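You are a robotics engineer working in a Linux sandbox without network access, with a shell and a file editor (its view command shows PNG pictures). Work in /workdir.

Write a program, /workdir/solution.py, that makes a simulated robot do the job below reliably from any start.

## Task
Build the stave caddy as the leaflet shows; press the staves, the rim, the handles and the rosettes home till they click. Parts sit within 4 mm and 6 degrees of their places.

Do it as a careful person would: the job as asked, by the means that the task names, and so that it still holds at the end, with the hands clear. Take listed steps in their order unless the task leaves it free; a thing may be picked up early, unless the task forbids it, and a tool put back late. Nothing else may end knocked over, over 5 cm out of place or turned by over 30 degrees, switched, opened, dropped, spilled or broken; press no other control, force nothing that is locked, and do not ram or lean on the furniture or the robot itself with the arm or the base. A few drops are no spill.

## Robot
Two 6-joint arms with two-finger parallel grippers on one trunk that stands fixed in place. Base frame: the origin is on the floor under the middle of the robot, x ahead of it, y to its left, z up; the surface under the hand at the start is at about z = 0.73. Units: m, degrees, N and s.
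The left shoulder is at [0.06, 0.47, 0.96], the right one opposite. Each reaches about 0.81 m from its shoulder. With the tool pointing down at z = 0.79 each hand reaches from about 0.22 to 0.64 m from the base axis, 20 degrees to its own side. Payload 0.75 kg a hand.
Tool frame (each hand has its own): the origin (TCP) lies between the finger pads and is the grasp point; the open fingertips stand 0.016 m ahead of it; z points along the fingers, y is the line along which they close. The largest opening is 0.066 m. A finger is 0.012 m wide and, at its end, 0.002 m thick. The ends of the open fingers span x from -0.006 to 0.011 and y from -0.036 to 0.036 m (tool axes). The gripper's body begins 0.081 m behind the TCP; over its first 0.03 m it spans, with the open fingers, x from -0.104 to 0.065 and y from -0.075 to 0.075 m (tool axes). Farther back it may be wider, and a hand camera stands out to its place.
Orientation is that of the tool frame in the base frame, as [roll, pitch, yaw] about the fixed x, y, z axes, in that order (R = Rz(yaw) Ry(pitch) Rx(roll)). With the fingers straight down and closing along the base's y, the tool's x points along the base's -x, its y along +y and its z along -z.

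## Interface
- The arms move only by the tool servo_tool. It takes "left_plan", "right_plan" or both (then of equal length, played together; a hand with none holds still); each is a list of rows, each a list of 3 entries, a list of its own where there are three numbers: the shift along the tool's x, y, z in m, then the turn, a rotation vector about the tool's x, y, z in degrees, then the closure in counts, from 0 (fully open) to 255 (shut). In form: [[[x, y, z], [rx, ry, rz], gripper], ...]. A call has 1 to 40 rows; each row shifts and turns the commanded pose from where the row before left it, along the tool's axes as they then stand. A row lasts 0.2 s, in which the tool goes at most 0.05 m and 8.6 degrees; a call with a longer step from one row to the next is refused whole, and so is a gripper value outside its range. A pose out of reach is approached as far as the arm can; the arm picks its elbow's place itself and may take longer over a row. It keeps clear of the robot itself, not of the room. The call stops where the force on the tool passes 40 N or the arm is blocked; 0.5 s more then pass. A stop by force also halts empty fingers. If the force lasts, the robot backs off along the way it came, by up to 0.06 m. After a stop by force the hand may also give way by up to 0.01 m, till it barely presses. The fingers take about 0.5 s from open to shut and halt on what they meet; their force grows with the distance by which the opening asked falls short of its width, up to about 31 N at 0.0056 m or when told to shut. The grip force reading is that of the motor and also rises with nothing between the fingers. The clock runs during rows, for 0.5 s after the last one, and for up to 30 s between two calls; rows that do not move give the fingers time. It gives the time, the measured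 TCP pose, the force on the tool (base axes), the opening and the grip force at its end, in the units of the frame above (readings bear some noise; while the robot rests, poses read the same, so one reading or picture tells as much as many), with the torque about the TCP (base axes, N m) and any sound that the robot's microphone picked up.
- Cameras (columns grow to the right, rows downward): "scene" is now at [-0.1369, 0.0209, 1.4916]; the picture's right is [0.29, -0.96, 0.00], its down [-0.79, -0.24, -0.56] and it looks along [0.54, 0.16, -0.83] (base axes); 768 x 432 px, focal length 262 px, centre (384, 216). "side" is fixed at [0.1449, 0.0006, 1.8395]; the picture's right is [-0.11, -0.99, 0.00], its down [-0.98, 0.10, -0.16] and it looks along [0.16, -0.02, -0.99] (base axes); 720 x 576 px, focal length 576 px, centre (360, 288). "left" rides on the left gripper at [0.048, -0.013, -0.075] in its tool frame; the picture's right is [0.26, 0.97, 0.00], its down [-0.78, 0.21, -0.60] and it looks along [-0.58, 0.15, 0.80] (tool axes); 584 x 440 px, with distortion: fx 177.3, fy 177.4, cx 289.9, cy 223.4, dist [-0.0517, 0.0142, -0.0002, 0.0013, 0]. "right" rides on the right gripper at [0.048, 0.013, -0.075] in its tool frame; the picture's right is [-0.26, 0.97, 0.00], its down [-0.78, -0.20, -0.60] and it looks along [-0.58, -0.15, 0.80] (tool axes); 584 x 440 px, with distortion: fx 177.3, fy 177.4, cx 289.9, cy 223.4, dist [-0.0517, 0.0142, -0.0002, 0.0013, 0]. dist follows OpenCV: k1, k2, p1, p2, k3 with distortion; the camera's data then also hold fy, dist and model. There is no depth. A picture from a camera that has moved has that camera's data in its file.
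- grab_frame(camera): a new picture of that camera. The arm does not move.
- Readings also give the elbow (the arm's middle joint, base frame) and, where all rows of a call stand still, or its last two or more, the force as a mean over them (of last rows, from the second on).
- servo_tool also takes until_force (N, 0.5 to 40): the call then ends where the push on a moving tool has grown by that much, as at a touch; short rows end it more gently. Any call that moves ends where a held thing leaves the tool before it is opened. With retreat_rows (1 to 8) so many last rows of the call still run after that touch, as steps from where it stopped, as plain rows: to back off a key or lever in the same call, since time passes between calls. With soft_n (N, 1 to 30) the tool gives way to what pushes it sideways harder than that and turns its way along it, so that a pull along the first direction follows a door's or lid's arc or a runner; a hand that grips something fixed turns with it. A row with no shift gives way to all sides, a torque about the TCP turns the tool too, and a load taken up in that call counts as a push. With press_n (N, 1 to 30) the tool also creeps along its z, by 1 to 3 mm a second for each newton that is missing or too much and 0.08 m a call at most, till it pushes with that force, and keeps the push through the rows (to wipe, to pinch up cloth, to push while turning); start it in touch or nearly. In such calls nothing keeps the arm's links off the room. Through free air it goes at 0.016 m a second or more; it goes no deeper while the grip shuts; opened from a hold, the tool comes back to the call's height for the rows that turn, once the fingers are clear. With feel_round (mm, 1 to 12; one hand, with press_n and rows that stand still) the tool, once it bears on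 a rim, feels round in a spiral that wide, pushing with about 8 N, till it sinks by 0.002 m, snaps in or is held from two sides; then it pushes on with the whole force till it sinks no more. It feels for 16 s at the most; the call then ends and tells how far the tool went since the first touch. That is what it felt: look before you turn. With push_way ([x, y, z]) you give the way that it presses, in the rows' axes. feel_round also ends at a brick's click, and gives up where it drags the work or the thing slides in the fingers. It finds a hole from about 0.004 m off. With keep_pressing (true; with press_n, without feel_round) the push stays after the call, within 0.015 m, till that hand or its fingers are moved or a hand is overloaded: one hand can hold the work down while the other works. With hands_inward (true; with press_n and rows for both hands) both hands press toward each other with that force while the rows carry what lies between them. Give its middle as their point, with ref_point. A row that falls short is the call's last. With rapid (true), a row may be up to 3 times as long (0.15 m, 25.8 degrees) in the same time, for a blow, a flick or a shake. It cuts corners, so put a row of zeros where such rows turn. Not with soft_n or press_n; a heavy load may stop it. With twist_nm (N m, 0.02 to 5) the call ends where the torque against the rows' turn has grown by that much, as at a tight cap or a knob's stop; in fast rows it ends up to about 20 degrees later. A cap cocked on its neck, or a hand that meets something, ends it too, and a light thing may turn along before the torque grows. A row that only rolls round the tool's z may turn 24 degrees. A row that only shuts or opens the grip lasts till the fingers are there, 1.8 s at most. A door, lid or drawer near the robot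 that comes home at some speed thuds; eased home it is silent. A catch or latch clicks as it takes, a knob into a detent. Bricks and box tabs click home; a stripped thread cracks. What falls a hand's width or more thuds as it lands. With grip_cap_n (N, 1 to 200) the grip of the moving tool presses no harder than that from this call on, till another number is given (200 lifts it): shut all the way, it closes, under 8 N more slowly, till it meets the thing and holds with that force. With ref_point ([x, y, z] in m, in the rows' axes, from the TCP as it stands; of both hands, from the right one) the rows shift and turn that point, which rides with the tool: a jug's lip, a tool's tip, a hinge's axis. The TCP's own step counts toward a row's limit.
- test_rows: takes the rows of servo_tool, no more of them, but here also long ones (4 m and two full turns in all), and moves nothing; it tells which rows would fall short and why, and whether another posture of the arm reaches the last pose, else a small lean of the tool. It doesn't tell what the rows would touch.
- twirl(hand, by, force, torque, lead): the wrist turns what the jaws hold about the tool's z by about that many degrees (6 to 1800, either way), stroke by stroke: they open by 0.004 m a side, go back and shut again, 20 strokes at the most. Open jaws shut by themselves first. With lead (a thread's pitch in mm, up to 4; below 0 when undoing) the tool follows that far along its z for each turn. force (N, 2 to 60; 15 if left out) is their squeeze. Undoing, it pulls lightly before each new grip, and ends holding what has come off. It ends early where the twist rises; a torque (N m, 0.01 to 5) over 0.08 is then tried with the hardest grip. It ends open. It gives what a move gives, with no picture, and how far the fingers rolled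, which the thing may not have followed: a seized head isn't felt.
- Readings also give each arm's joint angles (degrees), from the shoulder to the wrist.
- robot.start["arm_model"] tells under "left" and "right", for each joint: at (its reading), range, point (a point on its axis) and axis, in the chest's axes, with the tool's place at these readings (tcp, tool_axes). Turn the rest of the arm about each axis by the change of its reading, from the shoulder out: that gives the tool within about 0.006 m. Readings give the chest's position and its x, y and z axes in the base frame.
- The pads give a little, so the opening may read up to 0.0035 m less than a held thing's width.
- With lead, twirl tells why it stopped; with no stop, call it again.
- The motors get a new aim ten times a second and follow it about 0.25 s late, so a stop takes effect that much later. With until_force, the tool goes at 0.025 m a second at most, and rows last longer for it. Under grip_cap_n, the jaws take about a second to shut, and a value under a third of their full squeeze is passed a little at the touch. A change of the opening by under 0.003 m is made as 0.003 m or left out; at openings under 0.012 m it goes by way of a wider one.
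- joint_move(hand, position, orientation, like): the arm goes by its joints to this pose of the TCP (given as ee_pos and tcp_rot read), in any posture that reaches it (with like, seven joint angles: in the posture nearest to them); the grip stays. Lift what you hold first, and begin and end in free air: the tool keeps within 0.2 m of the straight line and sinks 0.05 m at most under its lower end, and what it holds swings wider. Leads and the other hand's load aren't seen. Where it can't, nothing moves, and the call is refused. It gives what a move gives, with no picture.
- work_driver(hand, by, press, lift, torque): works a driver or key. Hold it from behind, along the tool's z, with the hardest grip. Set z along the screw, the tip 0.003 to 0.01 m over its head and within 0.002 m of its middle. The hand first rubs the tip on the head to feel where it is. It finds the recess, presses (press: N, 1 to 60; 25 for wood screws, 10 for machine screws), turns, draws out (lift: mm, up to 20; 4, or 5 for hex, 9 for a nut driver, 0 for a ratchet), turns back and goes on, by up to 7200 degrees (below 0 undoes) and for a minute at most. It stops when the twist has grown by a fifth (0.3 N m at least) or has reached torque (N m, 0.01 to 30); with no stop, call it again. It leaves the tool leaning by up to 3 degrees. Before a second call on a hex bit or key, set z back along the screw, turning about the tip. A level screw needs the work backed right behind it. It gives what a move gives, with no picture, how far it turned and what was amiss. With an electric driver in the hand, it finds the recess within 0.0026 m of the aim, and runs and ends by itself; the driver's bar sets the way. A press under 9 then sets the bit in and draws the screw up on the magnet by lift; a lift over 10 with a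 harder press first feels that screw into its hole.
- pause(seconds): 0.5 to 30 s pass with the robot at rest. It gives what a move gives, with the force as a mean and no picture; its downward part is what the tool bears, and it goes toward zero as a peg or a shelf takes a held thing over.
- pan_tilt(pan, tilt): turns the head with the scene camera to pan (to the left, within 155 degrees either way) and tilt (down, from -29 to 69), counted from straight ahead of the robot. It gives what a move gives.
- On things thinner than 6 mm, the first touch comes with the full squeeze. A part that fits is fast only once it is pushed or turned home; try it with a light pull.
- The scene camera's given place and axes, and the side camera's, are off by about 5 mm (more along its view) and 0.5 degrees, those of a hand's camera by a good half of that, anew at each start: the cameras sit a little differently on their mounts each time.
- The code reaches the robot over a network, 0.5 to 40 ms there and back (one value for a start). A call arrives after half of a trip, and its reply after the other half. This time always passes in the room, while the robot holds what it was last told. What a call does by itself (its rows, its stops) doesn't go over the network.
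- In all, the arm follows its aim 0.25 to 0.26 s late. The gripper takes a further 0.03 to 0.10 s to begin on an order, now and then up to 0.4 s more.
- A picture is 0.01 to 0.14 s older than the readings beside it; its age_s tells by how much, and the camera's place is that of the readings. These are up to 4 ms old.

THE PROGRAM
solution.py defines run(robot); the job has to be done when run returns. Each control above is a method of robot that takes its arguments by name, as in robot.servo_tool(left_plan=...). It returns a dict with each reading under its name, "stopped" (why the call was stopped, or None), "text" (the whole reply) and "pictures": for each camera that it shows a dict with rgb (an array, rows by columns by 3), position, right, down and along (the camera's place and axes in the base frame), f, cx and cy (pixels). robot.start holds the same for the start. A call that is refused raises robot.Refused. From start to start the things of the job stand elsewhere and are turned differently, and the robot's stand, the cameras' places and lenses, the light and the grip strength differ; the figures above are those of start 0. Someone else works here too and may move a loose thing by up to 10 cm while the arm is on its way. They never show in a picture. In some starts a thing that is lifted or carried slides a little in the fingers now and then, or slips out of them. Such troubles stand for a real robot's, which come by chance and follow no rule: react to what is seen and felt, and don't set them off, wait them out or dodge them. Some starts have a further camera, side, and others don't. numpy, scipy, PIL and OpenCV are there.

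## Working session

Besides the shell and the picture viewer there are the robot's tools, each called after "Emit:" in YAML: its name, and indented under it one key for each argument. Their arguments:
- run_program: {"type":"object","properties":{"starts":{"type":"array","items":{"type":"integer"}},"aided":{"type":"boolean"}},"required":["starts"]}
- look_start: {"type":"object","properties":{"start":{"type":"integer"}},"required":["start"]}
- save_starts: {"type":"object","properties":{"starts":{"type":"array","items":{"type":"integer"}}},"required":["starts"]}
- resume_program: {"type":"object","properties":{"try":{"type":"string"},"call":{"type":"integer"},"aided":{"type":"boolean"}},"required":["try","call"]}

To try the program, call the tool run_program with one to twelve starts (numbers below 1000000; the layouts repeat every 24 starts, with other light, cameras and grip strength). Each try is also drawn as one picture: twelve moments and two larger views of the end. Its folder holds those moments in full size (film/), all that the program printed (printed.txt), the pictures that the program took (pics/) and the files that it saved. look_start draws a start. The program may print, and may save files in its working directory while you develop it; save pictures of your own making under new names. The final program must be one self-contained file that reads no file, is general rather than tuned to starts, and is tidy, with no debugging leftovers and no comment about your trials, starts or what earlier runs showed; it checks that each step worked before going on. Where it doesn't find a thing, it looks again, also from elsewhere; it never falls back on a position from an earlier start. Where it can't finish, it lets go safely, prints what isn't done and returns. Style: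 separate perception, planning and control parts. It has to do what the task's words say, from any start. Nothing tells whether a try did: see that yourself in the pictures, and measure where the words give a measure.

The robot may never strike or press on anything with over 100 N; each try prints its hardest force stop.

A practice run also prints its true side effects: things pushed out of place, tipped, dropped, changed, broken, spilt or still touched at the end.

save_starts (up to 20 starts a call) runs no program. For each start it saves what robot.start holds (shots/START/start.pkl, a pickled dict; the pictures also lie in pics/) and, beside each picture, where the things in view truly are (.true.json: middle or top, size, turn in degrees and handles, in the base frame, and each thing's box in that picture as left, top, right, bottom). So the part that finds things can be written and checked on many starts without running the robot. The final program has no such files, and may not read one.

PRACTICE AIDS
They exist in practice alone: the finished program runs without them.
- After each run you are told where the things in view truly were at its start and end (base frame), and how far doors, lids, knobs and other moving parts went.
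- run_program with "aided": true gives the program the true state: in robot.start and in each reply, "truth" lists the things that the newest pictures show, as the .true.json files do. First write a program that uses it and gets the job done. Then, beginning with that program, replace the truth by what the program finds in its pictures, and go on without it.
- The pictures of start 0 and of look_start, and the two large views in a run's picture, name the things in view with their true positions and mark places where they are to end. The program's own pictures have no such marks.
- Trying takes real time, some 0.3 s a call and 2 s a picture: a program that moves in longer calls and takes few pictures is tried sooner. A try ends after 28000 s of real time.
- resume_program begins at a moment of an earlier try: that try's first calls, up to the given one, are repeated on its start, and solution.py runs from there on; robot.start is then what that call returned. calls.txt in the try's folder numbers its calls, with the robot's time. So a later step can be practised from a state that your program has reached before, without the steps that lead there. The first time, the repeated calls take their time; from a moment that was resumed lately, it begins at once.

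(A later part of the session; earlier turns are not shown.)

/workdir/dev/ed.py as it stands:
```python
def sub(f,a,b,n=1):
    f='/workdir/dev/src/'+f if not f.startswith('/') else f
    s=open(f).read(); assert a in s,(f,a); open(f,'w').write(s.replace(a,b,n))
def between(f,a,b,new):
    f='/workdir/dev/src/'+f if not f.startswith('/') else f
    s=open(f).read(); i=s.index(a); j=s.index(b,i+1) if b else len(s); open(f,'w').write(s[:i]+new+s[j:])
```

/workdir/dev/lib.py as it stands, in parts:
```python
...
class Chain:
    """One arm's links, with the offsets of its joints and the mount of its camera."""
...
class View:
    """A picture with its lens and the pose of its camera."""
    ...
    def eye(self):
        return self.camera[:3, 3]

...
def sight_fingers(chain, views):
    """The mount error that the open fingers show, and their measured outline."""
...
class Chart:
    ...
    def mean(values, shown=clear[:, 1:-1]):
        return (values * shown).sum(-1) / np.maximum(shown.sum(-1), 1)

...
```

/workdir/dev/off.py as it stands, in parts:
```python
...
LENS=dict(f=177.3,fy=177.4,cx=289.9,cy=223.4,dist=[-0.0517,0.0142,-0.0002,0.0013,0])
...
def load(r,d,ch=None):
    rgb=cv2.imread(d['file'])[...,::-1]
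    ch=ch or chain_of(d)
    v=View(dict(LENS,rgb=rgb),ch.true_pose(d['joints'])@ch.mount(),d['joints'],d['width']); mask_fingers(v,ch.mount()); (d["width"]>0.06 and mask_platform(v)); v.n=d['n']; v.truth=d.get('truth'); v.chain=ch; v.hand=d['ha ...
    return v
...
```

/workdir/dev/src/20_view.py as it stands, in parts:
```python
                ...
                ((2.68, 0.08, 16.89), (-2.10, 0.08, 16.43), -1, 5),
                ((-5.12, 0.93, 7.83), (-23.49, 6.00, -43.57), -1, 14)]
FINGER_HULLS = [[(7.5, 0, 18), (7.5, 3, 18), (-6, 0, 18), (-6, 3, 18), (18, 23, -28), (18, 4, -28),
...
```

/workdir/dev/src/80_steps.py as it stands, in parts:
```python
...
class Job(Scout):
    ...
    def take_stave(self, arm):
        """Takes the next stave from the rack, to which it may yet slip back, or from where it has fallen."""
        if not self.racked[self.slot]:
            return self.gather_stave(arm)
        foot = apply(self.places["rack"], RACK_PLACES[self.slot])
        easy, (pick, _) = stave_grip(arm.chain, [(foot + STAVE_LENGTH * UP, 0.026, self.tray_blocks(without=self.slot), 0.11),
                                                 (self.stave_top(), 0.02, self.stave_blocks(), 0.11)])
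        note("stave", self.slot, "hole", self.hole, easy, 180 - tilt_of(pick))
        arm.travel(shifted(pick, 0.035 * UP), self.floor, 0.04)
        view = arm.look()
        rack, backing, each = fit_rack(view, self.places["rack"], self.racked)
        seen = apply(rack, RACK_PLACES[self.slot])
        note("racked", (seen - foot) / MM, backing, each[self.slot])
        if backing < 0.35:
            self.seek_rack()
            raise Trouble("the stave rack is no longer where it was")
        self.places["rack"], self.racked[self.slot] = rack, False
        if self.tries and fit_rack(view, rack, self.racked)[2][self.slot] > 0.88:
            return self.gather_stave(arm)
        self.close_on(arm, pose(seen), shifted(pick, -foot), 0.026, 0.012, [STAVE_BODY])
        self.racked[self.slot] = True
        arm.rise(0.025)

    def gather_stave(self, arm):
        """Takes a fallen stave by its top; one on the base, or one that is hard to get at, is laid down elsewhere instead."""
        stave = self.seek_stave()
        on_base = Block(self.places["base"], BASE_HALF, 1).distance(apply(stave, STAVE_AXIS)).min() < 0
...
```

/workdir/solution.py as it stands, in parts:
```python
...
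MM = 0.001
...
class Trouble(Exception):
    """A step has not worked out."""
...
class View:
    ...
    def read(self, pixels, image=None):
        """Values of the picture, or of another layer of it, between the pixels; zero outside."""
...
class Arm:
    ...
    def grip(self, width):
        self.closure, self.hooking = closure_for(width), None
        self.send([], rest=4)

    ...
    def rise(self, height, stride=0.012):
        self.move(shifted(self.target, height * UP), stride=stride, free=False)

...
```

```bash
cd /workdir/dev; cat src/70_job.py
```

```text
# ======================================================================================
# The job: what is known of the table, and finding things on it
# ======================================================================================

# Distance, turn, lean and side lean of the views in which an arm learns its offsets.
LEARNING_VIEWS = [(0.22, 0, 0, 0), (0.21, -45, 10, 0), (0.21, 0, 10, -22), (0.21, 45, 10, 0), (0.21, 0, 10, 22),
                  (0.24, 0, 35, 0), (0.28, 20, 0, 0)]
ALL_ROUND = [(0, 0, 0), (-20, 8, -24), (20, 8, 24), (0, 30, 0)]
PLATE_HEIGHTS = {"base": BASE_TOP, "rim": TRAY + RIM_THICKNESS}
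MIDDLE_SPOTS = [(x, y) for y in (0.0, 0.12, -0.12) for x in (0.44, 0.32, 0.55)]
LEFT_SPOTS = [(0.43, 0.28), (0.33, 0.22), (0.53, 0.2), (0.56, 0.38), (0.33, 0.4), (0.25, 0.28), (0.45, 0.48), (0.62, 0.28)]
RIGHT_SPOTS = [(0.33, -0.22), (0.25, -0.25), (0.43, -0.25), (0.33, -0.4), (0.45, -0.42), (0.23, -0.42), (0.33, -0.1),
               (0.55, -0.3), (0.55, -0.48), (0.33, -0.58)]


class Scout:
    """Looks for the parts with the hands' cameras and remembers where they are."""

    def __init__(self, robot):
        self.left, self.right = Arm(robot, "left"), Arm(robot, "right")
        self.records, self.outlines, self.table_views = [], {}, []
        self.places, self.rosettes, self.mistaken = {}, [], []
        self.looks, self.layers, self.rimmed, self.handles = 0, 0, False, []
        self.floor, self.on_rim, self.caught, self.offered = SAFE_HEIGHT, [], None, False
        self.standing = np.zeros(len(STAVE_HOLES), bool)
        self.racked = np.ones(len(RACK_PLACES), bool)

    def home(self, arm):
        return pose((0.33, -0.36 * arm.chain.side, 1.0), hand_down(20 * arm.chain.side))

    def park(self, arm):
        if gap(arm.target, self.home(arm))[0] > 0.02:
            arm.travel(self.home(arm), 0.94)

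    def look_at(self, arm, target, *how):
        """Pictures the target; None if the arm cannot get such a view."""
        floor = self.crossing(arm)
        tool = viewpoint(arm.chain, np.asarray(target, float), *how, floor=floor)
        if tool is None:
            return None
        arm.travel(tool, floor)
        return arm.past_load(arm.look())

    def crossing(self, arm):
        """The height at which a hand, with what it holds, clears all that is on the table."""
        return max(self.floor, self.floor - FINGERTIP - 5 * MM + arm.overhang())

    def sweep(self, arm, spots):
        """Overviews of these spots of the table, one after the other."""
        for (x, y), turn in zip(spots, itertools.cycle((0, -30, 25))):
            view = self.look_at(arm, (x, y, TRAY), 0.3, turn)
            if view is not None:
                yield view, (x, y)

    def near(self, arm, place, spots):
        """Views of a place: two close ones, then overviews about it and of other spots."""
        for _ in range(2):
            self.looks += 1
            turn = (0, 30, -30)[self.looks % 3]
            view = self.look_at(arm, place - (0, 0.12 * arm.chain.side * arm.holds, 0), 0.22, turn)
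            if view is not None:
                yield view, place[:2]
        around = [place[:2] + shift for shift in ((0, 0), (0.08, 0), (0, 0.1), (0, -0.1))]
        yield from self.sweep(arm, around + spots)

    def learn(self, arm, name, spots, views):
        """Finds a plate and pictures it from several sides, for the arm's calibration."""
        z, taken = PLATE_HEIGHTS[name], []
        for view, _ in self.sweep(arm, spots):
            taken.append(view)
            sighting = sight_plates(view, z).get(name)
            if sighting:
                break
        else:
            raise Trouble("the %s is not to be seen" % name)
        self.records.append((arm.chain, name, z, sighting))
        for how in views:
            view = self.look_at(arm, sighting.plate[:3, 3], *how)
            if view is not None:
                taken.append(view)
                found = sight_plates(view, z).get(name)
                if found:
                    sighting = found
                    self.records.append((arm.chain, name, z, found))
        if arm.chain not in self.outlines:
            arm.chain.mount_error, self.outlines[arm.chain] = sight_fingers(arm.chain, taken)
        plates = calibrate(self.records, self.outlines)
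        for (_, kind, height, _), plate in zip(self.records, plates):
            self.places[kind] = levelled(plate, height)
        self.table_views += [(arm.chain, view) for view in taken]
        for chain, view in self.table_views:
            view.camera = chain.true_pose(view.joints) @ chain.mount()

    def get_ready(self):
        """Calibrates both arms on the base and the rim, and finds the stave rack."""
        for arm in (self.left, self.right):
            arm.jump(self.home(arm))
        self.learn(self.left, "base", MIDDLE_SPOTS, LEARNING_VIEWS)
        self.park(self.left)
        self.learn(self.right, "base", [self.places["base"][:2, 3]] + MIDDLE_SPOTS, LEARNING_VIEWS)
        self.learn(self.right, "rim", RIGHT_SPOTS, LEARNING_VIEWS[:4])
        self.seek_rack()
        for _, view in self.table_views[-4:]:
            self.note_rosettes(view)

    def seek_rack(self):
        """Finds the stave rack, starting behind the rim."""
        for spot in [self.places["rim"][:2, 3] + (0.2, -0.07), (0.5, -0.3), (0.6, -0.3), (0.5, -0.4), (0.5, -0.2)]:
            views = [self.look_at(self.right, (*spot, 0.78), 0.24, turn, 15) for turn in (-25, 25)]
            views = [view for view in views if view is not None]
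            if views:
                rack, scores = find_rack(views, spot)
                note("rack", rack[:2, 3], scores)
                if np.median(scores) > 0.15:
                    self.places["rack"] = rack
                    self.note_rosettes(views[0])
                    return
        raise Trouble("the staves are not to be seen")

    def note_rosettes(self, view, middle=None):
        """Notes the rosettes that a view shows about a point or the right tray, and returns them."""
        view = view.behind([apply(self.places["base"], CADDY_BODY)] * self.rimmed)
        seen = find_rosettes(view, apply(self.places["rack"], TRAY_MIDDLE) if middle is None else middle, 0.26, TRAY)
        self.rosettes = seen + [old for old in self.rosettes if all(gap(old, new)[0] > 0.02 for new in seen)]
        return seen

    def layer_height(self, more=0):
        return BASE_TOP + (self.layers + more) * BAND_HEIGHT

    def rim_seat(self, above=0.0):
        return levelled(self.places["base"], STAVE_TOP + above)

    def caddy_guesses(self, view):
        """Poses at which the view may show the base, beginning with the known one."""
        known = self.places["base"]
        yield known
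        if self.rimmed:
            yield from rim_guesses(view, known[:2, 3], 0.22, STAVE_TOP)
        yield from find_pads(view, known[:2, 3], 0.2, BASE_TOP)
        if self.layers:
            yield from band_guesses(view, known[:2, 3], 0.25, self.layer_height(-1))
        sighting = sight_plates(view, BASE_TOP, least=7).get("base")
        if sighting:
            yield sighting.plate

    def spot_caddy(self, view):
        """Notes the base's pose if the view shows it; returns whether it does."""
        known, fits = self.places["base"], []
        for guess in self.caddy_guesses(view):
            guess = turned_like(levelled(guess, BASE_TOP), known)
            if self.rimmed:
                rim = levelled(guess, STAVE_TOP)
                hidden = view.behind([apply(rim, body) for body in self.on_rim])
                fits.append((*fit_rim(hidden, rim, (5, 5, 1.5, 0.3, 0.3, 3)), None))
            else:
                fits.append(fit_caddy(view, guess, self.standing, self.layers))
            if fits[-1][1] > 0.72:
                break
        place, backing, each = max(fits, key=lambda fit: fit[1])
        note("caddy", (place - known)[:3, 3] / MM, wrap(yaw_of(place) - yaw_of(known)), [f[1] for f in fits], each)
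        if backing > 0.53:
            self.places["base"], self.marks = levelled(place, BASE_TOP), each
        return backing > 0.53

    def seek_caddy(self, arm):
        """Finds the base where it was, or else near by; returns the view that shows it."""
        middle = self.places["base"][:3, 3] + 0.06 * self.rimmed * UP
        for view, _ in self.near(arm, middle, MIDDLE_SPOTS):
            if self.spot_caddy(view):
                return view
        raise Trouble("the base is not to be seen")

    def seek_pad(self):
        """Finds the pad in two views that agree, and notes the rosettes that they show."""
        arm = self.right
        start = self.places["pad"] if "pad" in self.places else self.places["rack"] @ flat_pose(-0.2, -0.09, 0, 0)
        for view, spot in self.near(arm, start[:3, 3], RIGHT_SPOTS + MIDDLE_SPOTS):
            for pad in find_pads(view, spot, 0.25, TRAY, ANY_LEVEL):
                second = self.look_at(arm, pad[:3, 3], 0.19, -25)
                for again in find_pads(second, pad[:2, 3], 0.1, pad[2, 3], ANY_LEVEL) if second else []:
                    if np.linalg.norm((again - pad)[:2, 3]) < 0.012:
                        self.places["pad"] = fit_pad([view, second], again, ANY_LEVEL)[0]
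                        self.note_rosettes(view)
                        return self.places["pad"]
        raise Trouble("the pad is not to be seen")

    def past_staves(self, view):
        """The view without what the standing staves hide."""
        return view.behind([apply(self.places["base"], STAVE_CORE + hole - HOLE_DEPTH * UP) for hole in STAVE_HOLES[self.standing]])

    def past_upright(self, view):
        """The view without what the standing and the racked staves hide."""
        return self.past_staves(view).behind([apply(self.places["rack"], STAVE_CORE + foot) for foot in RACK_PLACES[self.racked]])

    def all_round(self, arm, target, distance):
        """Views of a target from several sides, for finding a fallen stave."""
        arm.closure = 0
        views = (self.look_at(arm, target, distance, *how) for how in ALL_ROUND)
        return [self.past_upright(view) for view in views if view is not None]

    def seek_stave(self):
        """Finds a fallen stave, along the way from the rack to the base and then all about.

        What looks like one is looked at closely; if nothing is clear, the likeliest is taken.
        """
        base, rack, checked = self.places["base"][:2, 3], self.places["rack"][:2, 3], []
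        spots = [self.places["stave"][:2, 3]] if "stave" in self.places else []
        spots += [base, (base + rack) / 2, base + (0, 0.12), base + (0.15, 0), rack, rack - (0.2, 0.05), rack + (0.12, 0)]
        for spot in spots:
            views = self.all_round(self.right, (*spot, TRAY), 0.26)
            fits = [fit_lying_stave(views[k:] + views[:k], guess) for k in range(len(views))
                    for guess in lying_guesses(views[k], spot, 0.18)]
            for stave, likeness in sorted(fits, key=lambda fit: -fit[1]):
                others = self.mistaken + [fit[0] for fit in checked]
                if likeness > 0.17 and all(np.linalg.norm((stave - other)[:2, 3]) > 0.015 for other in others):
                    close = self.all_round(self.right, stave[:3, 3], 0.17)
                    checked.append(fit_lying_stave(close + views * (len(close) < 3), stave, range(-8, 9, 4)))
                    note("lying?", stave[:3, 3] / MM, likeness, checked[-1][0][:3, 3] / MM, yaw_of(checked[-1][0]), tilt_of(checked[-1][0]), checked[-1][1], len(close))
                    if checked[-1][1] > 0.27:
                        return checked[-1][0]
        stave, likeness = max(checked, key=lambda fit: fit[1], default=(None, 0))
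        if likeness < 0.2:
            self.mistaken, self.racked[self.slot] = [], True
            raise Trouble("the stave that has left the rack is not to be seen")
        return stave

    def sight_laid_pad(self, arm):
        """The pose of the pad on or near the base; None if it is not there."""
        arm.closure = 0
        view, base = self.past_staves(self.seek_caddy(arm)), self.places["base"]
        fits = [fit_pad([view], guess, (5, 5, 5)) for guess in [base] + pad_guesses(view, base[:2, 3], 0.15, BASE_TOP)]
        pad, backing = max(fits, key=lambda fit: fit[1])
        note("pad on base", apply(inverse(base), pad[:3, 3]) / MM, wrap(yaw_of(pad) - yaw_of(base), 180), [f[1] for f in fits])
        return turned_like(pad, base) if backing > 0.45 else None

    def seek_band(self, colour):
        """Finds a band in two views that agree, and notes the other bands that they show."""
        arm = self.left
        start = self.places[colour][:3, 3] if colour in self.places else np.array([*LEFT_SPOTS[0], TRAY])
        for view, spot in self.near(arm, start, LEFT_SPOTS + MIDDLE_SPOTS):
            band = self.note_bands(view, spot).get(colour)
            second = None if band is None else self.look_at(arm, band[:3, 3], 0.22, -25)
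            again = second and self.note_bands(second, band[:2, 3]).get(colour)
            if again is not None and gap(turned_like(again, band), band)[0] < 0.012:
                self.places[colour] = fit_band([view, second], again)[0]
                return self.places[colour]
        raise Trouble("the %s band is not to be seen" % colour)

    def note_bands(self, view, middle):
        """Notes the loose bands that a view shows, and returns them by colour."""
        found = {colour: place for colour, place in find_bands(view, middle, 0.28, TRAY).items()
                 if gap(place, self.places["base"])[0] > 0.08}
        self.places.update(found)
        return found

    def seek_rim(self):
        for view, _ in self.near(self.right, self.places["rim"][:3, 3], RIGHT_SPOTS + MIDDLE_SPOTS):
            sighting = sight_plates(view, PLATE_HEIGHTS["rim"]).get("rim")
            if sighting:
                self.places["rim"] = levelled(sighting.plate, sighting.plate[2, 3])
                return self.places["rim"]
        raise Trouble("the rim is not to be seen")

    def seek_handle(self):
        """Finds a handle in its rack."""
        slots = [self.places["rack"] @ slot for slot in HANDLE_SLOTS]
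        for view, _ in self.near(self.right, (self.places["rack"] @ HANDLE_RACK)[:3, 3], []):
            self.note_rosettes(view)
            for slot in slots:
                note("handle?", handle_shows(view, slot))
                if handle_shows(view, slot) > 0.5:
                    return slot
        raise Trouble("no handle is to be seen")

    def seek_rosette(self):
        """Finds a loose rosette in two views that agree."""
        arm = self.right
        start = self.rosettes[0][:3, 3] if self.rosettes else apply(self.places["rack"], TRAY_MIDDLE)
        for view, spot in self.near(arm, start, RIGHT_SPOTS + MIDDLE_SPOTS):
            for rosette in self.note_rosettes(view, spot):
                second = self.look_at(arm, rosette[:3, 3], 0.2, -30, 15)
                for again in find_rosettes(second, rosette[:2, 3], 0.04, TRAY) if second else []:
                    place, likeness = max((fit_rosette([view, second], shifted(again, lower * UP), 6) for lower in (0, TABLE - TRAY)),
                                          key=lambda fit: fit[1])
                    note("rosette", place[:3, 3] / MM, tilt_of(place), yaw_of(place), likeness)
                    if likeness > 0.36 and place[2, 3] < TRAY + 0.025:
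                        self.rosettes = [other for other in self.rosettes if gap(other, place)[0] > 0.025]
                        return place
        raise Trouble("no rosette is to be seen")

    def band_blocks(self):
        """The bands that wait for their turn."""
        return [Block(self.places[colour], np.add(BAND_HALF, BAND_WALL / 2), TRAY + BAND_HEIGHT, BAND_CORNER, BAND_WALL)
                for colour in BANDS[self.layers + 1:] if colour in self.places]

    def tray_blocks(self, without=None):
        """What stands on the right tray, but for the stave in one slot."""
        rack = self.places["rack"]
        blocks = [Block(rack, (0.035, 0.112), TRAY + RACK_HEIGHT), Block(rack @ ROSETTE_RACK, (0.012, 0.045), TRAY + 0.014),
                  Block(rack @ HANDLE_RACK, (0.047, 0.039), TRAY + 0.013)]
        blocks += [Block(rack @ slot, (0.046, 0.007), TRAY + 0.055) for slot in HANDLE_SLOTS if len(self.handles) < 2]
        blocks += [post(apply(rack, RACK_PLACES[slot]), STAVE_RADIUS, TRAY + STAVE_LENGTH)
                   for slot in np.flatnonzero(self.racked) if slot != without]
        return blocks + [post(rosette[:3, 3], ROSETTE_RADIUS, rosette[2, 3] + HEART_TOP) for rosette in self.rosettes]

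    def low_blocks(self):
        """All that is known to stand about while the staves are set."""
        base, rim = self.places["base"], self.places["rim"]
        return self.tray_blocks() + self.stave_blocks() + [Block(rim, BASE_HALF, rim[2, 3]), Block(base, BASE_HALF, BASE_TOP),
                                                           Block(base, PAD_HALF, BASE_TOP + PAD_THICKNESS)]

    def spare_spots(self):
        """Spots of the right tray that are free once the pad and the rim have left it."""
        return apply(self.places["rack"], [(-0.21, y, 0) for y in (-0.08, -0.02, 0.04)])

    def caddy_blocks(self):
        """The caddy with its rim, and its handles."""
        rim = self.rim_seat()
        return [Block(rim, (0.072, 0.056), STAVE_TOP - 0.008)] + [Block(rim @ seat, (0.04, 0.005), STAVE_TOP + HANDLE_TOP)
                                                                  for seat in self.handles]

    def stave_blocks(self):
        return [post(hole, STAVE_RADIUS, STAVE_TOP) for hole in apply(self.places["base"], STAVE_HOLES[self.standing])]
```

```bash
cd /workdir/dev; cp -r src src_074; ./build.sh; cat > q27.py <<'E'
from off import *
import lib,sys
D=pickle.load(open('/tmp/fingers.pkl','rb')); out=[]; lib.note=lambda *w: out.append(w[1]); R={}
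for k,d in D.items():
    chain=Chain(k[1]); views=[View(dict(LENS,rgb=x),np.eye(4),None,d['width']) for x in d['rgb']]
    e,ol=sight_fingers(chain,views); R[k]=(e,out[-1],ol[2])
pickle.dump(R,open(sys.argv[1],'wb'))
out=[r[1] for r in R.values()]
print(np.percentile([min(o) for o in out],[5,50,95,100]), sorted([min([x for x in o if x>min(o)+5] or [999])-min(o) for o in out])[:10])
E
(time ./py q27.py /tmp/fA.pkl) 2>&1 | tail -5; cat src/35_calib.py
```

```text
[ 9.  14.  40.2 82. ] [6, 6, 17, 17, 21, 23, 27, 28, 34, 42]

real	1m31.663s
user	1m28.522s
sys	0m4.234s


OFFSET_SPREAD = np.array([1.0, 1.0, 1.5, 4.0, 4.0, 4.0])


def calibrate(records, outlines):
    """Sets the joint offsets and camera mounts that make the sighted plates lie flat and keep still.

    A record holds a chain, a plate's name, its height and a sighting; outlines are those of each
    chain's fingers. A plate that was moved between two sightings only loses that one tie.
    Returns by how much each sighting misses its height.
    """
    chains = list(outlines)
    heights = np.array([z for _, _, z, _ in records])
    names = [name for _, name, _, _ in records]
    ties = [(i, names.index(name, i + 1)) for i, name in enumerate(names) if name in names[i + 1:]]

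    def plates(x):
        own = dict(zip(chains, x.reshape(-1, 12)))
        mounts = {chain: chain.mount(own[chain][6:]) for chain in chains}
        return np.array([chain.forward(s.view.joints + own[chain][:6]) @ mounts[chain] @ s.from_camera
                         for chain, _, _, s in records])

    def residuals(x, slack):
        p = plates(x)
        parts = [soften(p[:, 2, 3] - heights, 0.5 * MM * slack), soften(p[:, :2, 2].ravel(), 0.004 * slack)]
        for i, j in ties:
            turn = wrap(yaw_of(p[i]) - yaw_of(p[j]), 180)
            parts.append(soften(np.r_[(p[i, :2, 3] - p[j, :2, 3]) / MM, 2 * turn], 0.5 * slack))
        for chain, own in zip(chains, x.reshape(-1, 12)):
            parts += [own[:6] / OFFSET_SPREAD, own[6:] / MOUNT_SPREAD, finger_errors(chain, outlines[chain], own[6:])]
        return np.concatenate(parts)

    x = np.concatenate([np.r_[chain.offsets, chain.mount_error] for chain in chains])
    for slack in (12, 4, 1):
        x = gauss_newton(lambda x: residuals(x, slack), x, rounds=3)
    for chain, own in zip(chains, x.reshape(-1, 12)):
        chain.offsets, chain.mount_error = own[:6], own[6:]
    return plates(x)
```

```bash
cd /workdir/dev; cat > /tmp/e.py <<'E'
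from ed import *
sub("20_view.py","""                ((-5.12, 0.93, 7.83), (-23.49, 6.00, -43.57), -1, 14)]""","""                ((-5.12, 0.93, 7.83), (-23.49, 6.00, -43.57), -1, 14),
                ((-0.65, 2.73, -6.0), (-5.3, 3.95, -19.0), -1, 6)]""")
E
./py /tmp/e.py; ./build.sh; (time ./py q27.py /tmp/fB.pkl) 2>&1 | tail -5; cat > q28.py <<'E'
import pickle,numpy as np,sys
np.set_printoptions(suppress=True,precision=2,linewidth=200)
A,B=[pickle.load(open(f,'rb')) for f in sys.argv[1:3]]
d=np.array([B[k][0]-A[k][0] for k in A]); print(d.mean(0),d.std(0),np.abs(d).max(0))
for k in A:
    m=lambda o:min([x for x in o if x>min(o)+5] or [999])-min(o)
    if m(A[k][1])<35 or m(B[k][1])<35 or np.abs(B[k][0]-A[k][0]).max()>0.4 or min(A[k][1])>45: print(k,A[k][0],A[k][1],B[k][0],B[k][1],B[k][2][-6:])
E
./py q28.py /tmp/fA.pkl /tmp/fB.pkl | cut -c1-260 | head -40
```

```text
[ 39.    45.    75.05 117.  ] [6, 6, 6, 7, 10, 11, 34, 37, 44, 46]

real	1m55.025s
user	1m51.280s
sys	0m4.917s
[-0.    0.    0.01  0.   -0.    0.  ] [0.01 0.04 0.02 0.01 0.02 0.  ] [0.06 0.23 0.12 0.05 0.1  0.01]
('15', 'left') [-0.48 -0.06  0.24 -0.07  0.23 -0.06] [49, 83, 49, 83, 49, 49] [-0.46 -0.08  0.23 -0.08  0.24 -0.07] [79, 143, 79, 184, 143, 79] [0. 0. 0. 0. 0. 0.]
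('22', 'left') [-0.57  0.89 -0.92 -0.02  0.39  0.06] [70, 70, 93, 70, 93, 70] [-0.62  1.11 -0.8   0.    0.31  0.07] [102, 102, 153, 102, 153, 102] [0. 0. 0. 0. 0. 0.]
('22', 'right') [-1.8  -0.62  2.4  -0.38 -0.12 -0.24] [86, 109, 86, 87, 87, 82] [-1.86 -0.79  2.46 -0.33 -0.05 -0.24] [118, 117, 169, 119, 117, 118] [0.86 0.87 0.89 0.85 0.89 0.89]
('30', 'right') [-1.99 -2.7   5.85  0.26  0.13 -0.15] [26, 26, 26, 26, 26, 26] [-1.99 -2.75  5.83  0.27  0.16 -0.16] [52, 163, 52, 163, 187, 46] [1.   1.   0.98 0.97 0.87 0.86]
('24', 'left') [-0.89 -0.45 -2.94  0.13  0.08  0.15] [13, 13, 13, 13, 86, 19] [-0.89 -0.45 -2.94  0.13  0.08  0.15] [43, 43, 175, 43, 49, 146] [0. 0. 0. 0. 0. 0.]
('33', 'right') [-4.32 -1.4   1.68  0.02 -0.14  0.05] [23, 21, 21, 23, 20, 21] [-4.33 -1.39  1.66  0.02 -0.15  0.04] [78, 75, 165, 76, 72, 173] [0.23 0.2  0.11 0.07 0.01 0.  ]
('39', 'left') [ 1.28 -0.73 -0.72  0.01  0.27  0.26] [12, 12, 87, 12, 12, 87] [ 1.28 -0.74 -0.73  0.01  0.27  0.26] [42, 42, 182, 147, 42, 49] [0.09 0.   0.   0.   0.   0.  ]
('59', 'right') [-0.36 -0.39  3.58 -0.25 -0.02  0.09] [12, 12, 116, 12, 12, 12] [-0.36 -0.4   3.58 -0.24 -0.02  0.09] [42, 42, 174, 176, 163, 52] [0.57 0.5  0.48 0.39 0.37 0.36]
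('75', 'left') [-0.09  1.38  1.95 -0.16  0.27  0.16] [19, 19, 20, 19, 47, 20] [-0.1   1.38  1.98 -0.16  0.27  0.16] [54, 55, 171, 54, 88, 174] [0. 0. 0. 0. 0. 0.]
('76', 'left') [ 1.43  1.34 -1.54  0.31  0.18 -0.17] [90, 73, 74, 90, 73, 74] [ 1.43  1.38 -1.47  0.29  0.17 -0.16] [104, 150, 151, 104, 104, 151] [0. 0. 0. 0. 0. 0.]
('76', 'right') [-2.61 -2.41  0.53  0.12  0.04  0.17] [99, 78, 99, 78, 78, 124] [-2.61 -2.42  0.53  0.12  0.05  0.17] [108, 159, 108, 108, 220, 159] [1. 1. 1. 1. 1. 1.]
('83', 'right') [ 1.97 -0.53 -0.13 -0.06 -0.02 -0.01] [43, 105, 43, 105, 42, 37] [ 1.96 -0.57 -0.11 -0.06  0.   -0.02] [72, 73, 165, 188, 165, 74] [1. 1. 1. 1. 1. 1.]
('88', 'right') [-0.07 -0.67 -0.06  0.07  0.06  0.17] [9, 10, 99, 9, 9, 113] [-0.07 -0.69 -0.04  0.08  0.07  0.17] [40, 40, 164, 159, 40, 51] [1.   1.   1.   1.   0.99 1.  ]
('89', 'left') [-0.23 -0.17 -3.33 -0.03  0.24 -0.04] [64, 81, 64, 64, 64, 81] [-0.22 -0.17 -3.35 -0.03  0.24 -0.04] [94, 141, 94, 94, 94, 141] [0. 0. 0. 0. 0. 0.]
('89', 'right') [-4.05 -1.62  4.07 -0.17 -0.2  -0.04] [52, 111, 51, 52, 51, 52] [-4.07 -1.73  4.1  -0.15 -0.15 -0.03] [83, 171, 83, 83, 175, 187] [1. 1. 1. 1. 1. 1.]
```

```bash
cd /workdir/runs; for d in 06*_start* 07*_start*; do awk '/ racked /{r=$0; f=1} / closed /{if(f){print $3; f=0}}' $d/log.txt 2>/dev/null | sort -n | awk -v d=$d 'NR==1{a=$1} {b=$1; n++} END{if(n)print d,n,a,b}'; done | awk '$3<0.007 || $4>0.008' | head -30; grep -h " racked " 06*_start*/log.txt 07*_start*/log.txt | awk '{print $(NF-1)}' | sort -n | awk '{a[NR]=$1} END{print NR, a[1],a[2],a[3],a[5],a[10],a[20],a[int(NR/2)]}'; grep " racked " 06*_start*/log.txt 07*_start*/log.txt | awk '$(NF-1)<0.6' | cut -c1-140 | head -30
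```

```text
071_start83 2 0.0 0.007
074_start90 6 0.005 0.008
416 0.064 0.075 0.078 0.095 0.46 0.583 0.841
063_start49/log.txt:[189] racked [-1.77 -9.98 -0.72] 0.139 0.141
064_start50/log.txt:[93] racked [0.54 0.43 0.06] 0.548 0.447
064_start60/log.txt:[99] racked [ 0.37  0.85 -0.09] 0.582 0.531
071_start73/log.txt:[161] racked [ 3.48 -5.72  0.13] 0.484 0.462
071_start75/log.txt:[682] racked [-9.14 -2.34  0.  ] 0.291 0.062
071_start83/log.txt:[180] racked [ 0.24 -0.06 -0.23] 0.553 0.006
071_start83/log.txt:[574] racked [ 9.17  4.89 -0.56] 0.568 0.122
071_start83/log.txt:[838] racked [-0.23 -0.18  0.12] 0.515 0.12
074_start89/log.txt:[159] racked [1.28 0.57 0.06] 0.552 0.641
074_start90/log.txt:[296] racked [5.8  3.39 0.  ] 0.46 0.447
074_start90/log.txt:[375] racked [ 4.08 -0.82  0.  ] 0.422 0.278
074_start90/log.txt:[436] racked [-0.45 -0.19 -0.  ] 0.295 0.299
074_start90/log.txt:[457] racked [ 4.28 -8.34  0.  ] 0.079 0.138
074_start90/log.txt:[482] racked [ 4.11  0.87 -0.  ] 0.075 0.206
074_start90/log.txt:[503] racked [ 9.15 -6.7  -0.  ] 0.078 0.159
074_start90/log.txt:[528] racked [ 3.26 -7.62 -0.  ] 0.064 0.136
074_start90/log.txt:[553] racked [10.51 -6.37  0.  ] 0.095 0.191
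074_start93/log.txt:[147] racked [ 1.73  0.38 -1.68] 0.571 0.335
074_start93/log.txt:[364] racked [1.05 1.19 0.  ] 0.583 0.551
074_start95/log.txt:[105] racked [ 0.43  0.55 -0.79] 0.576 0.173
```

```bash
cd /workdir/dev; cat src/42_staves.py src/40_edges.py
```

```text
# ======================================================================================
# Perception: the parts
# ======================================================================================

RACKED = (TRAY + RACK_HEIGHT + 4 * MM, TRAY + STAVE_LENGTH - STAVE_TAPER)


def find_rack(views, middle):
    """The pose of the stave rack, by its two rows of staves, and how clearly each stave shows."""
    chart = Chart(middle, 0.24, 0.0, 1.6 * MM)
    layer = np.concatenate([standing_score(views, rows, *RACKED) for rows in np.array_split(chart.points, 6)])
    layer = cv2.dilate(layer.astype(np.float32), np.ones((3, 3)))

    def paint(x, y):
        return (np.hypot(x[..., None] - RACK_PLACES[:, 0], y[..., None] - RACK_PLACES[:, 1]) < 1.6 * MM).any(-1)

    def score(trials):
        return standing_score(views, laid_out(trials, RACK_PLACES), *RACKED).mean(1)

    guesses = chart.matches(layer, paint, 0.11, np.arange(-45, 45.1, 1.5), 4, 0.006)
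    best = max((climb(score, guess[:3], (MM, MM, 0.6), 4) for guess in guesses), key=lambda fit: fit[1])[0]
    rack = flat_pose(*best[:2], TRAY, best[2])
    return rack, standing_score(views, apply(rack, RACK_PLACES), *RACKED)


def stave_outline(eye, feet, tops, bare, with_foot=False):
    """Points and tangents of staves as seen from the eye: the sides, from the share bare of their
    length up, then the top face and, if wanted, the near half of the foot."""
    feet, tops = np.asarray(feet)[..., None, :], np.asarray(tops)[..., None, :]
    axis = unit(tops - feet)
    side = unit(np.cross(axis, tops - eye))
    front = np.cross(axis, side)
    centres = feet + np.linspace(bare, 0.95, 6)[:, None] * (tops - feet)
    points = [centres + STAVE_RADIUS * side, centres - STAVE_RADIUS * side]
    tangents = [np.broadcast_to(axis, centres.shape)] * 2
    arcs = [(tops, STAVE_END_RADIUS, np.arange(0, 360, 36))]
    if with_foot:
        arcs.append((feet + STAVE_TAPER * axis, STAVE_RADIUS, np.linspace(-50, 50, 8)))
    for centre, radius, angles in arcs:
        cos, sin = np.cos(np.radians(angles))[:, None], np.sin(np.radians(angles))[:, None]
        points.append(centre + radius * (cos * front + sin * side))
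        tangents.append(cos * side - sin * front)
    return np.concatenate(points, -2), np.concatenate(tangents, -2)


def fit_stave(views, ends, grid, spread, bare, with_foot=False):
    """The foot and the top of a stave whose ends(parameters) are nearly known, and the fit's support."""
    def outline(parameters, eye):
        return stave_outline(eye, *ends(parameters), bare, with_foot)

    trials = np.array(list(itertools.product(*grid)), float)
    scores = np.mean([edge_strength(view, *outline(trials, view.eye))[0].mean(1) for view in views], 0)
    scores -= 0.01 * (soften(trials / spread, 1) ** 2).sum(1)
    parameters, marks = fit_outline(views, outline, spread, trials[scores.argmax()], reaches=(2.0, 1.5))
    return *ends(parameters), support(marks)


def sight_loose_stave(views, foot):
    """Foot, top and support of a stave that stands in the hole with this foot, and may lean."""
    def ends(shift):
        lean = shift @ np.eye(3)[:2] * MM
        return foot + 0 * lean, foot + STAVE_LENGTH * unit(lean + STAVE_LENGTH * UP)

    return fit_stave(views, ends, [np.arange(-14, 14.1, 0.75)] * 2, (8, 8), 0.2)


def sight_held_stave(views, tool, stave):
    """The pose of the stave in the fingers, which may have swung in them or slid, and its support."""
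    foot, top = apply(stave, [(0, 0, 0), STAVE_LENGTH * UP])
    across = tool[:3, 1]
    along = unit(np.cross(across, UP))

    def ends(p):
        upper = top + p[..., 2:] @ np.array([along, across]) * MM
        lower = foot + p[..., :2] @ np.array([along, across]) * MM
        return upper + STAVE_LENGTH * unit(lower - upper), upper

    views = [view.riding_with(views[-1]) for view in views]
    grid = [np.arange(-26, 26.1, 1), np.arange(-4, 4.1, 1), np.arange(-9, 9.1, 1), [0]]
    foot, top, backing = fit_stave(views, ends, grid, (6, 1.5, 2, 0.5), 0.06, with_foot=True)
    return pose(foot, turn_onto(stave[:3, 2], top - foot) @ stave[:3, :3]), backing


# ======================================================================================
# Perception: outlines
# ======================================================================================

def edge_strength(view, points, tangents):
    """How clearly an edge runs through each point along its tangent (-1 to 1), and whether it shows."""
    if "edges" not in view.cache:
        fine = cv2.resize(np.log(view.rgb + 25), None, fx=2, fy=2, interpolation=cv2.INTER_CUBIC)
        fine = cv2.GaussianBlur(fine, (0, 0), 0.9)
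        gx, gy = cv2.Sobel(fine, cv2.CV_32F, 1, 0) / 4, cv2.Sobel(fine, cv2.CV_32F, 0, 1) / 4
        view.cache["edges"] = np.dstack([(gx * gx).mean(2), (gx * gy).mean(2), (gy * gy).mean(2)])
    pixels = view.project(points)
    tx, ty = np.moveaxis(unit(view.project(points + tangents * MM) - pixels), -1, 0)
    xx, xy, yy = np.moveaxis(view.read(2 * pixels + 0.5, view.cache["edges"]), -1, 0)
    along = np.sqrt(np.maximum(xx * tx * tx + 2 * xy * tx * ty + yy * ty * ty, 0))
    across = np.sqrt(np.maximum(xx + yy - along * along, 0))
    shown = view.read(pixels, view.free) > 0.99
    return shown * (across - along) / (across + 0.06), shown


def cord_edges(view, centres, tangents, radius, flat=None):
    """Edge strengths on both sides of a round cord, or of one drawn out by the vector flat."""
    side = unit(np.cross(tangents, centres - view.eye))
    offset = radius * side
    if flat is not None:
        offset = offset + np.sign((side * flat).sum(-1, keepdims=True)) * flat
    return edge_strength(view, np.stack([centres + offset, centres - offset]), tangents)


def rod_score(views, feet, tops, count=8):
    """How clearly the views show both sides of staves that run from these feet to these tops."""
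    shares = np.linspace(0, 1, count)[:, None]
    centres = feet[..., None, :] + shares * (tops - feet)[..., None, :]
    total, weight = 0.0, 0.0
    for view in views:
        strength, shown = cord_edges(view, centres, unit(tops - feet)[..., None, :], STAVE_RADIUS)
        sides = strength.sum(-1)
        total = total + 0.5 * sides.mean(0) + 0.5 * sides.min(0)
        weight = weight + shown.sum(-1).mean(0)
    return total / np.maximum(weight, 0.7 * count)


def standing_score(views, places, low, high):
    """rod_score for upright staves, between two heights."""
    flat = np.asarray(places)[..., :3] * [1, 1, 0]
    return rod_score(views, flat + low * UP, flat + high * UP)


def climb(score, start, steps, rounds=5):
    """Searches ever finer grids about the best parameters so far; returns them and their score."""
    best, steps = np.array(start, float), np.array(steps, float)
    reach = range(-2, 3) if len(best) <= 3 else range(-1, 2)
    grid = np.array(list(itertools.product(reach, repeat=len(best))))
    for _ in range(rounds):
        trials = best + grid * steps
        scores = score(trials)
        best, steps = trials[scores.argmax()], steps * (0.5 if len(best) <= 3 else 0.7)
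    return best, scores.max()


def laid_out(trials, points, shift=True):
    """A model's points (or, without shift, its directions) for each trial of x, y and yaw."""
    turned = (points[:, 0] + 1j * points[:, 1]) * np.exp(1j * np.radians(trials[:, 2:3]))
    if shift:
        turned = turned + trials[:, :1] + 1j * trials[:, 1:2]
    return np.stack([turned.real, turned.imag, np.broadcast_to(points[:, 2], turned.shape)], -1)


def trial_of(place):
    return np.array([place[0, 3], place[1, 3], yaw_of(place)])


class Chart:
    """A grid on a level plane, for looking at the table from straight above."""

    def __init__(self, middle, half, z, cell):
        self.cell = cell
        steps = np.arange(-round(half / cell), round(half / cell) + 1) * cell
        self.points = np.stack(np.broadcast_arrays(middle[0] + steps[None, :], middle[1] + steps[:, None], z), -1)

    def of(self, view, layer=None):
        return view.read(view.project(self.points), layer)

    def stencil(self, paint, half, yaw):
        """A small chart of a model, turned by yaw; paint gives its value at a model's x and y."""
        steps = np.arange(-round(half / self.cell), round(half / self.cell) + 1) * self.cell
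        local = (steps[None, :] + 1j * steps[:, None]) * np.exp(-1j * np.radians(yaw))
        return paint(local.real, local.imag).astype(np.float32)

    def matches(self, layer, paint, half, yaws, count, apart):
        """The best places (x, y, yaw, score) of a stencil on a layer, no two closer than apart."""
        layer = layer.astype(np.float32)
        maps = np.array([cv2.filter2D(layer, -1, self.stencil(paint, half, yaw), borderType=cv2.BORDER_CONSTANT)
                         for yaw in yaws])
        best, which, found = maps.max(0), maps.argmax(0), []
        for _ in range(count):
            cell = np.unravel_index(best.argmax(), best.shape)
            found.append((*self.points[cell][:2], yaws[which[cell]], best[cell]))
            best[np.linalg.norm(self.points - self.points[cell], axis=2) < apart] = -np.inf
        return found


def box_distance(x, y, half_x, half_y, radius=0.0):
    """Distance beyond the outline of a rectangle with rounded corners; negative inside."""
    dx, dy = np.abs(x) - half_x + radius, np.abs(y) - half_y + radius
    return np.hypot(np.maximum(dx, 0), np.maximum(dy, 0)) + np.minimum(np.maximum(dx, dy), 0) - radius


def trace(view, points, tangents, image, reach):
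    """The edges next to an outline: their pixels, normals and weights; NaN weighs what is hidden."""
    pixels = view.project(points)
    normals = unit(view.project(points + tangents * MM) - pixels)[:, ::-1] * [1, -1]
    steps = np.arange(-reach - 1.25, reach + 1.26, 0.25)
    profiles = view.read(pixels[:, None] + normals[:, None] * steps[:, None], image).reshape(len(points), len(steps), -1)
    slopes, steps = np.sqrt(np.mean((profiles[:, 8:] - profiles[:, :-8]) ** 2, axis=2)), steps[4:-4]
    peaks = (slopes[:, 1:-1] >= slopes[:, :-2]) & (slopes[:, 1:-1] >= slopes[:, 2:])
    ranks = peaks * slopes[:, 1:-1] * np.exp(-(steps[1:-1] / reach) ** 2)
    best, rows = ranks.argmax(1) + 1, np.arange(len(points))
    before, top, after = (slopes[rows, best + k] for k in (-1, 0, 1))
    offsets = steps[best] + 0.125 * np.clip((after - before) / np.maximum(2 * top - before - after, 1e-6), -1, 1)
    weights = (ranks.max(1) > 0) * np.clip((top - 5) / 15, 0, 1)
    shown = view.read(pixels, view.free) > 0.99
    return pixels + normals * offsets[:, None], normals, np.where(shown, weights, np.nan)


def fit_outline(views, outline, spread, start=None, layer=None, reaches=(3.0, 2.0, 1.5)):
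    """Fits a model to the edges in some views.

    outline(parameters, eye) gives the model's points and tangents; each parameter is expected
    within its spread of zero. Returns the parameters, and for each view and point how well an
    edge bears it out (0 to 1; NaN where it is hidden).
    """
    spread = np.array(spread, float)
    x = np.zeros(len(spread)) if start is None else start / spread
    images = [view.rgb if layer is None else layer(view) for view in views]

    def misses(x):
        return np.array([((view.project(outline(x * spread, view.eye)[0]) - edge) * normal).sum(1)
                         for view, (edge, normal, _) in zip(views, traces)])

    for reach in reaches:
        traces = [trace(view, *outline(x * spread, view.eye), image, reach) for view, image in zip(views, images)]
        weights = np.array([t[2] for t in traces])
        x = gauss_newton(lambda x: np.r_[(soften(misses(x), 0.15 * reach) * np.nan_to_num(weights)).ravel(),
                                         soften(x, 1.0)], x, 3)
    return x * spread, weights * (np.abs(misses(x)) < 0.8)


def support(marks, least=0.3):
    """The share of an outline's visible points that edges bear out; less if too few are visible."""
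    return np.nansum(marks) / max(np.isfinite(marks).sum(), least * np.size(marks))


def circles(centres, radius, count=10):
    """Points and tangents of level circles."""
    angles = 2 * np.pi * np.arange(count) / count
    out = np.column_stack([np.cos(angles), np.sin(angles), np.zeros(count)])
    points = np.reshape(centres, (-1, 1, 3)) + radius * out
    return points.reshape(-1, 3), np.tile(np.cross(UP, out), (len(points), 1))


def box_sides(half_x, half_y, inset, count):
    """Points along a rectangle's four sides, short of its corners, and their outward normals."""
    points, normals = [], []
    for angle, (out, along) in zip((0, 90, 180, 270), itertools.cycle([(half_x, half_y), (half_y, half_x)])):
        points += [out * heading(angle) + s * heading(angle + 90) for s in np.linspace(inset - along, along - inset, count)]
        normals += [heading(angle)] * count
    return np.array(points), np.array(normals)


ANY_LEVEL = (10, 10, 10, 10)


def moved(place, change):
    """A level pose shifted along the base's x and y (mm), turned and, with a fourth number, raised."""
    shift = np.array([change[0], change[1], sum(change[3:])]) * MM
    return flat_pose(*place[:3, 3] + shift, yaw_of(place) + change[2])


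def fit_load(view, tool, load, outline, reaches=(3, 2, 1.5)):
    """The pose in the tool frame of a part that may have slid or swung in the fingers, and its support.

    outline(pose, eye) gives the part's points and tangents.
    """
    def moved_outline(change, eye):
        return outline(nudged(tool, change) @ load, eye)

    trials = np.array([(x, 0, z, 0, swing, 0) for x in range(-8, 9, 2) for z in range(-4, 11, 2) for swing in range(-16, 17, 2)])
    points, tangents = np.swapaxes([moved_outline(trial, view.eye) for trial in trials], 0, 1)
    starts = [np.zeros(6), trials[edge_strength(view, points, tangents)[0].mean(1).argmax()]]
    fits = [fit_outline([view], moved_outline, (3, 1, 3, 3, 5, 2), start, reaches=reaches) for start in starts]
    change, marks = max(fits, key=lambda fit: support(fit[1]))
    note("load", change, [support(f[1]) for f in fits])
    return nudged(np.eye(4), change) @ load, support(marks)
```

```bash
cd /workdir/dev; cat src/48_caddy.py; grep -n "fit_rack" src/*; grep -B3 -A12 "^\[161\] racked" ../runs/071_start73/log.txt | cut -c1-160; grep " racked " ../runs/071_start73/log.txt; grep -E " racked | closed |TROUBLE" ../runs/071_start83/log.txt | head -20
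```

```text
def fit_board(view, place, holes, radius, depth, standing, bare):
    """The pose of a drilled board's top, from a guess, by its free holes and by the staves in the others,
    of which the share bare is hidden from below.

    Returns the pose, the fit's support, and the support for each hole or its stave.
    """
    def outline(change, eye):
        mouths = apply(moved(place, change), holes)
        staves = stave_outline(eye, mouths - depth * UP, mouths + (STAVE_LENGTH - depth) * UP, bare)
        rings = circles(mouths, radius, 22)
        return [np.where(standing[:, None, None], stave, ring.reshape(stave.shape)).reshape(-1, 3)
                for stave, ring in zip(staves, rings)]

    points, tangents = outline(np.zeros(3), view.eye)
    trials = np.array(list(itertools.product(np.arange(-9, 9.1, 1.5), np.arange(-9, 9.1, 1.5), (-2, 0, 2), [0])))
    placed = laid_out(trials[:, :3] * [MM, MM, 1] + [*place[:2, 3], 0], points - place[:3, 3] * [1, 1, 0])
    starts = [np.zeros(4), trials[edge_strength(view, placed, tangents)[0].mean(1).argmax()]]
    spread = (10, 10, 10, 2 if standing.all() else 0.01)
    change, marks = max((fit_outline([view], outline, spread, start) for start in starts), key=lambda fit: support(fit[1]))
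    return moved(place, change), support(marks), np.array([support(each) for each in marks.reshape(len(holes), -1)])


def fit_caddy(view, place, standing, layers):
    """fit_board for the base, with these staves standing and so many bands about them."""
    bare = max(0.3, (HOLE_DEPTH + layers * BAND_HEIGHT + 2 * MM) / STAVE_LENGTH)
    if not standing.all():
        view = view.behind([apply(place, PAD_BODY)])
    return fit_board(view, place, STAVE_HOLES, HOLE_RADIUS, HOLE_DEPTH, standing, bare)


def fit_rack(view, place, racked):
    """fit_board for the stave rack, whose pose is that of its underside."""
    top, backing, each = fit_board(view, shifted(place, RACK_HEIGHT * UP), RACK_PLACES, RACK_HOLE_RADIUS, RACK_HEIGHT, racked, 0.3)
    return shifted(top, -RACK_HEIGHT * UP), backing, each
src/48_caddy.py:33:def fit_rack(view, place, racked):
src/80_steps.py:257:        rack, backing, each = fit_rack(view, self.places["rack"], self.racked)
src/80_steps.py:264:        if self.tries and fit_rack(view, rack, self.racked)[2][self.slot] > 0.88:
[159] pad on base [ 1.44 -1.28  0.  ] -0.442 [0.83 0.81 0.17 0.19]
[159] checkpoint pad
[159] stave 0 hole 2 1.0 15.0
[161] racked [ 3.48 -5.72  0.13] 0.484 0.462
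[164] reached [-1.19  1.19 -0.97]
[165] closed 0.008
[168] caddy [ 0.43 -0.03 -0.  ] -0.129 [0.98] [1.   1.   0.45 0.81 1.   1.   1.   0.95 1.   1.  ]
[170] held [-2.2  -0.52  0.55] 1.538 0.723
[170] caddy [ 0.35 -0.1  -0.01] -0.027 [0.98] [1.   1.   0.15 1.   1.   1.   1.   0.86 1.   1.  ]
[176] land [-0.77 -0.8   2.09] [-0.04  0.13 -2.49]
[182] press 4 [  6.    1.    1.7 -11.   10.2] [ 16.5  -0.8  -1.8 -14.5  16.8] 0
[183] try -0.4 0 [-0.77 -0.8   2.09] [-0.04  0.13 -2.49] [ -1.45  -2.04 -14.09] [ 1.5  0.6 -1.2]
[187] caddy [-1.13 -0.5  -0.  ] 0.182 [0.91] [0.91 1.   0.5  1.   0.82 1.   1.   0.91 1.   1.  ]
[187] in hole? [-0.11  0.2   1.  ] 0.792 0.502
[199]    >> heard: snap
[199] press 5 [ 6.  -1.  -2.   1.8  8.7] [20.  -0.5 -0.7  0.6 20.9] 1
[161] racked [ 3.48 -5.72  0.13] 0.484 0.462
[205] racked [ 0.31 -0.07 -0.  ] 0.679 0.705
[247] racked [-0.14 -0.48 -0.  ] 0.703 0.447
[292] racked [-0.03  0.48 -0.  ] 0.728 0.574
[314] racked [ 0.63 -0.08 -0.  ] 0.838 0.416
[337] racked [-0.95 -0.03  0.  ] 0.748 0.701
[361] racked [ 0.02  0.28 -0.  ] 0.864 0.781
[403] racked [ 0.36  0.05 -0.  ] 0.892 0.679
[448] racked [ 0.26 -0.18  0.01] 0.925 0.681
[472] racked [ 0.05 -0.26 -0.01] 0.968 0.726
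[153] racked [ 0.17  1.31 -0.73] 0.672 0.784
[157] closed 0.007
[180] racked [ 0.24 -0.06 -0.23] 0.553 0.006
[275] TROUBLE the stave is not in the fingers
[379] TROUBLE the stave is not in the fingers
[482] TROUBLE the right arm was stopped: stopped in row 1 (right hand): the force on the tool passed its limit at 65 N (the readings are from after the stop); the commanded pose is now the measured one
[567] TROUBLE the stave that has left the rack is not to be seen
[574] racked [ 9.17  4.89 -0.56] 0.568 0.122
[662] TROUBLE the stave lies out of the hands' reach
[754] TROUBLE the stave is no longer where it was
[831] TROUBLE the stave that has left the rack is not to be seen
[838] racked [-0.23 -0.18  0.12] 0.515 0.12
[844] closed 0.0
[844] TROUBLE it is not in the fingers
[947] TROUBLE the right arm was stopped: stopped in row 1 (right hand): the force on the tool passed its limit at 40 N (the readings are from after the stop); the commanded pose is now the measured one
```

```bash
cd /workdir/dev; cat > /tmp/e.py <<'E'
from ed import *
sub("80_steps.py","""        self.racked[self.slot] = True
        arm.rise(0.025)
""","""        self.racked[self.slot] = True
        if arm.width < 6 * MM and self.tries < 2:
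            arm.grip(0.026)
            raise Trouble("the stave is at the fingers' edge")
        arm.rise(0.025)
""")
E
./py /tmp/e.py; ./build.sh devlog.py e30.py; python3 -c "import ast;ast.parse(open('/workdir/solution.py').read())"
```

```text
(no output)
```

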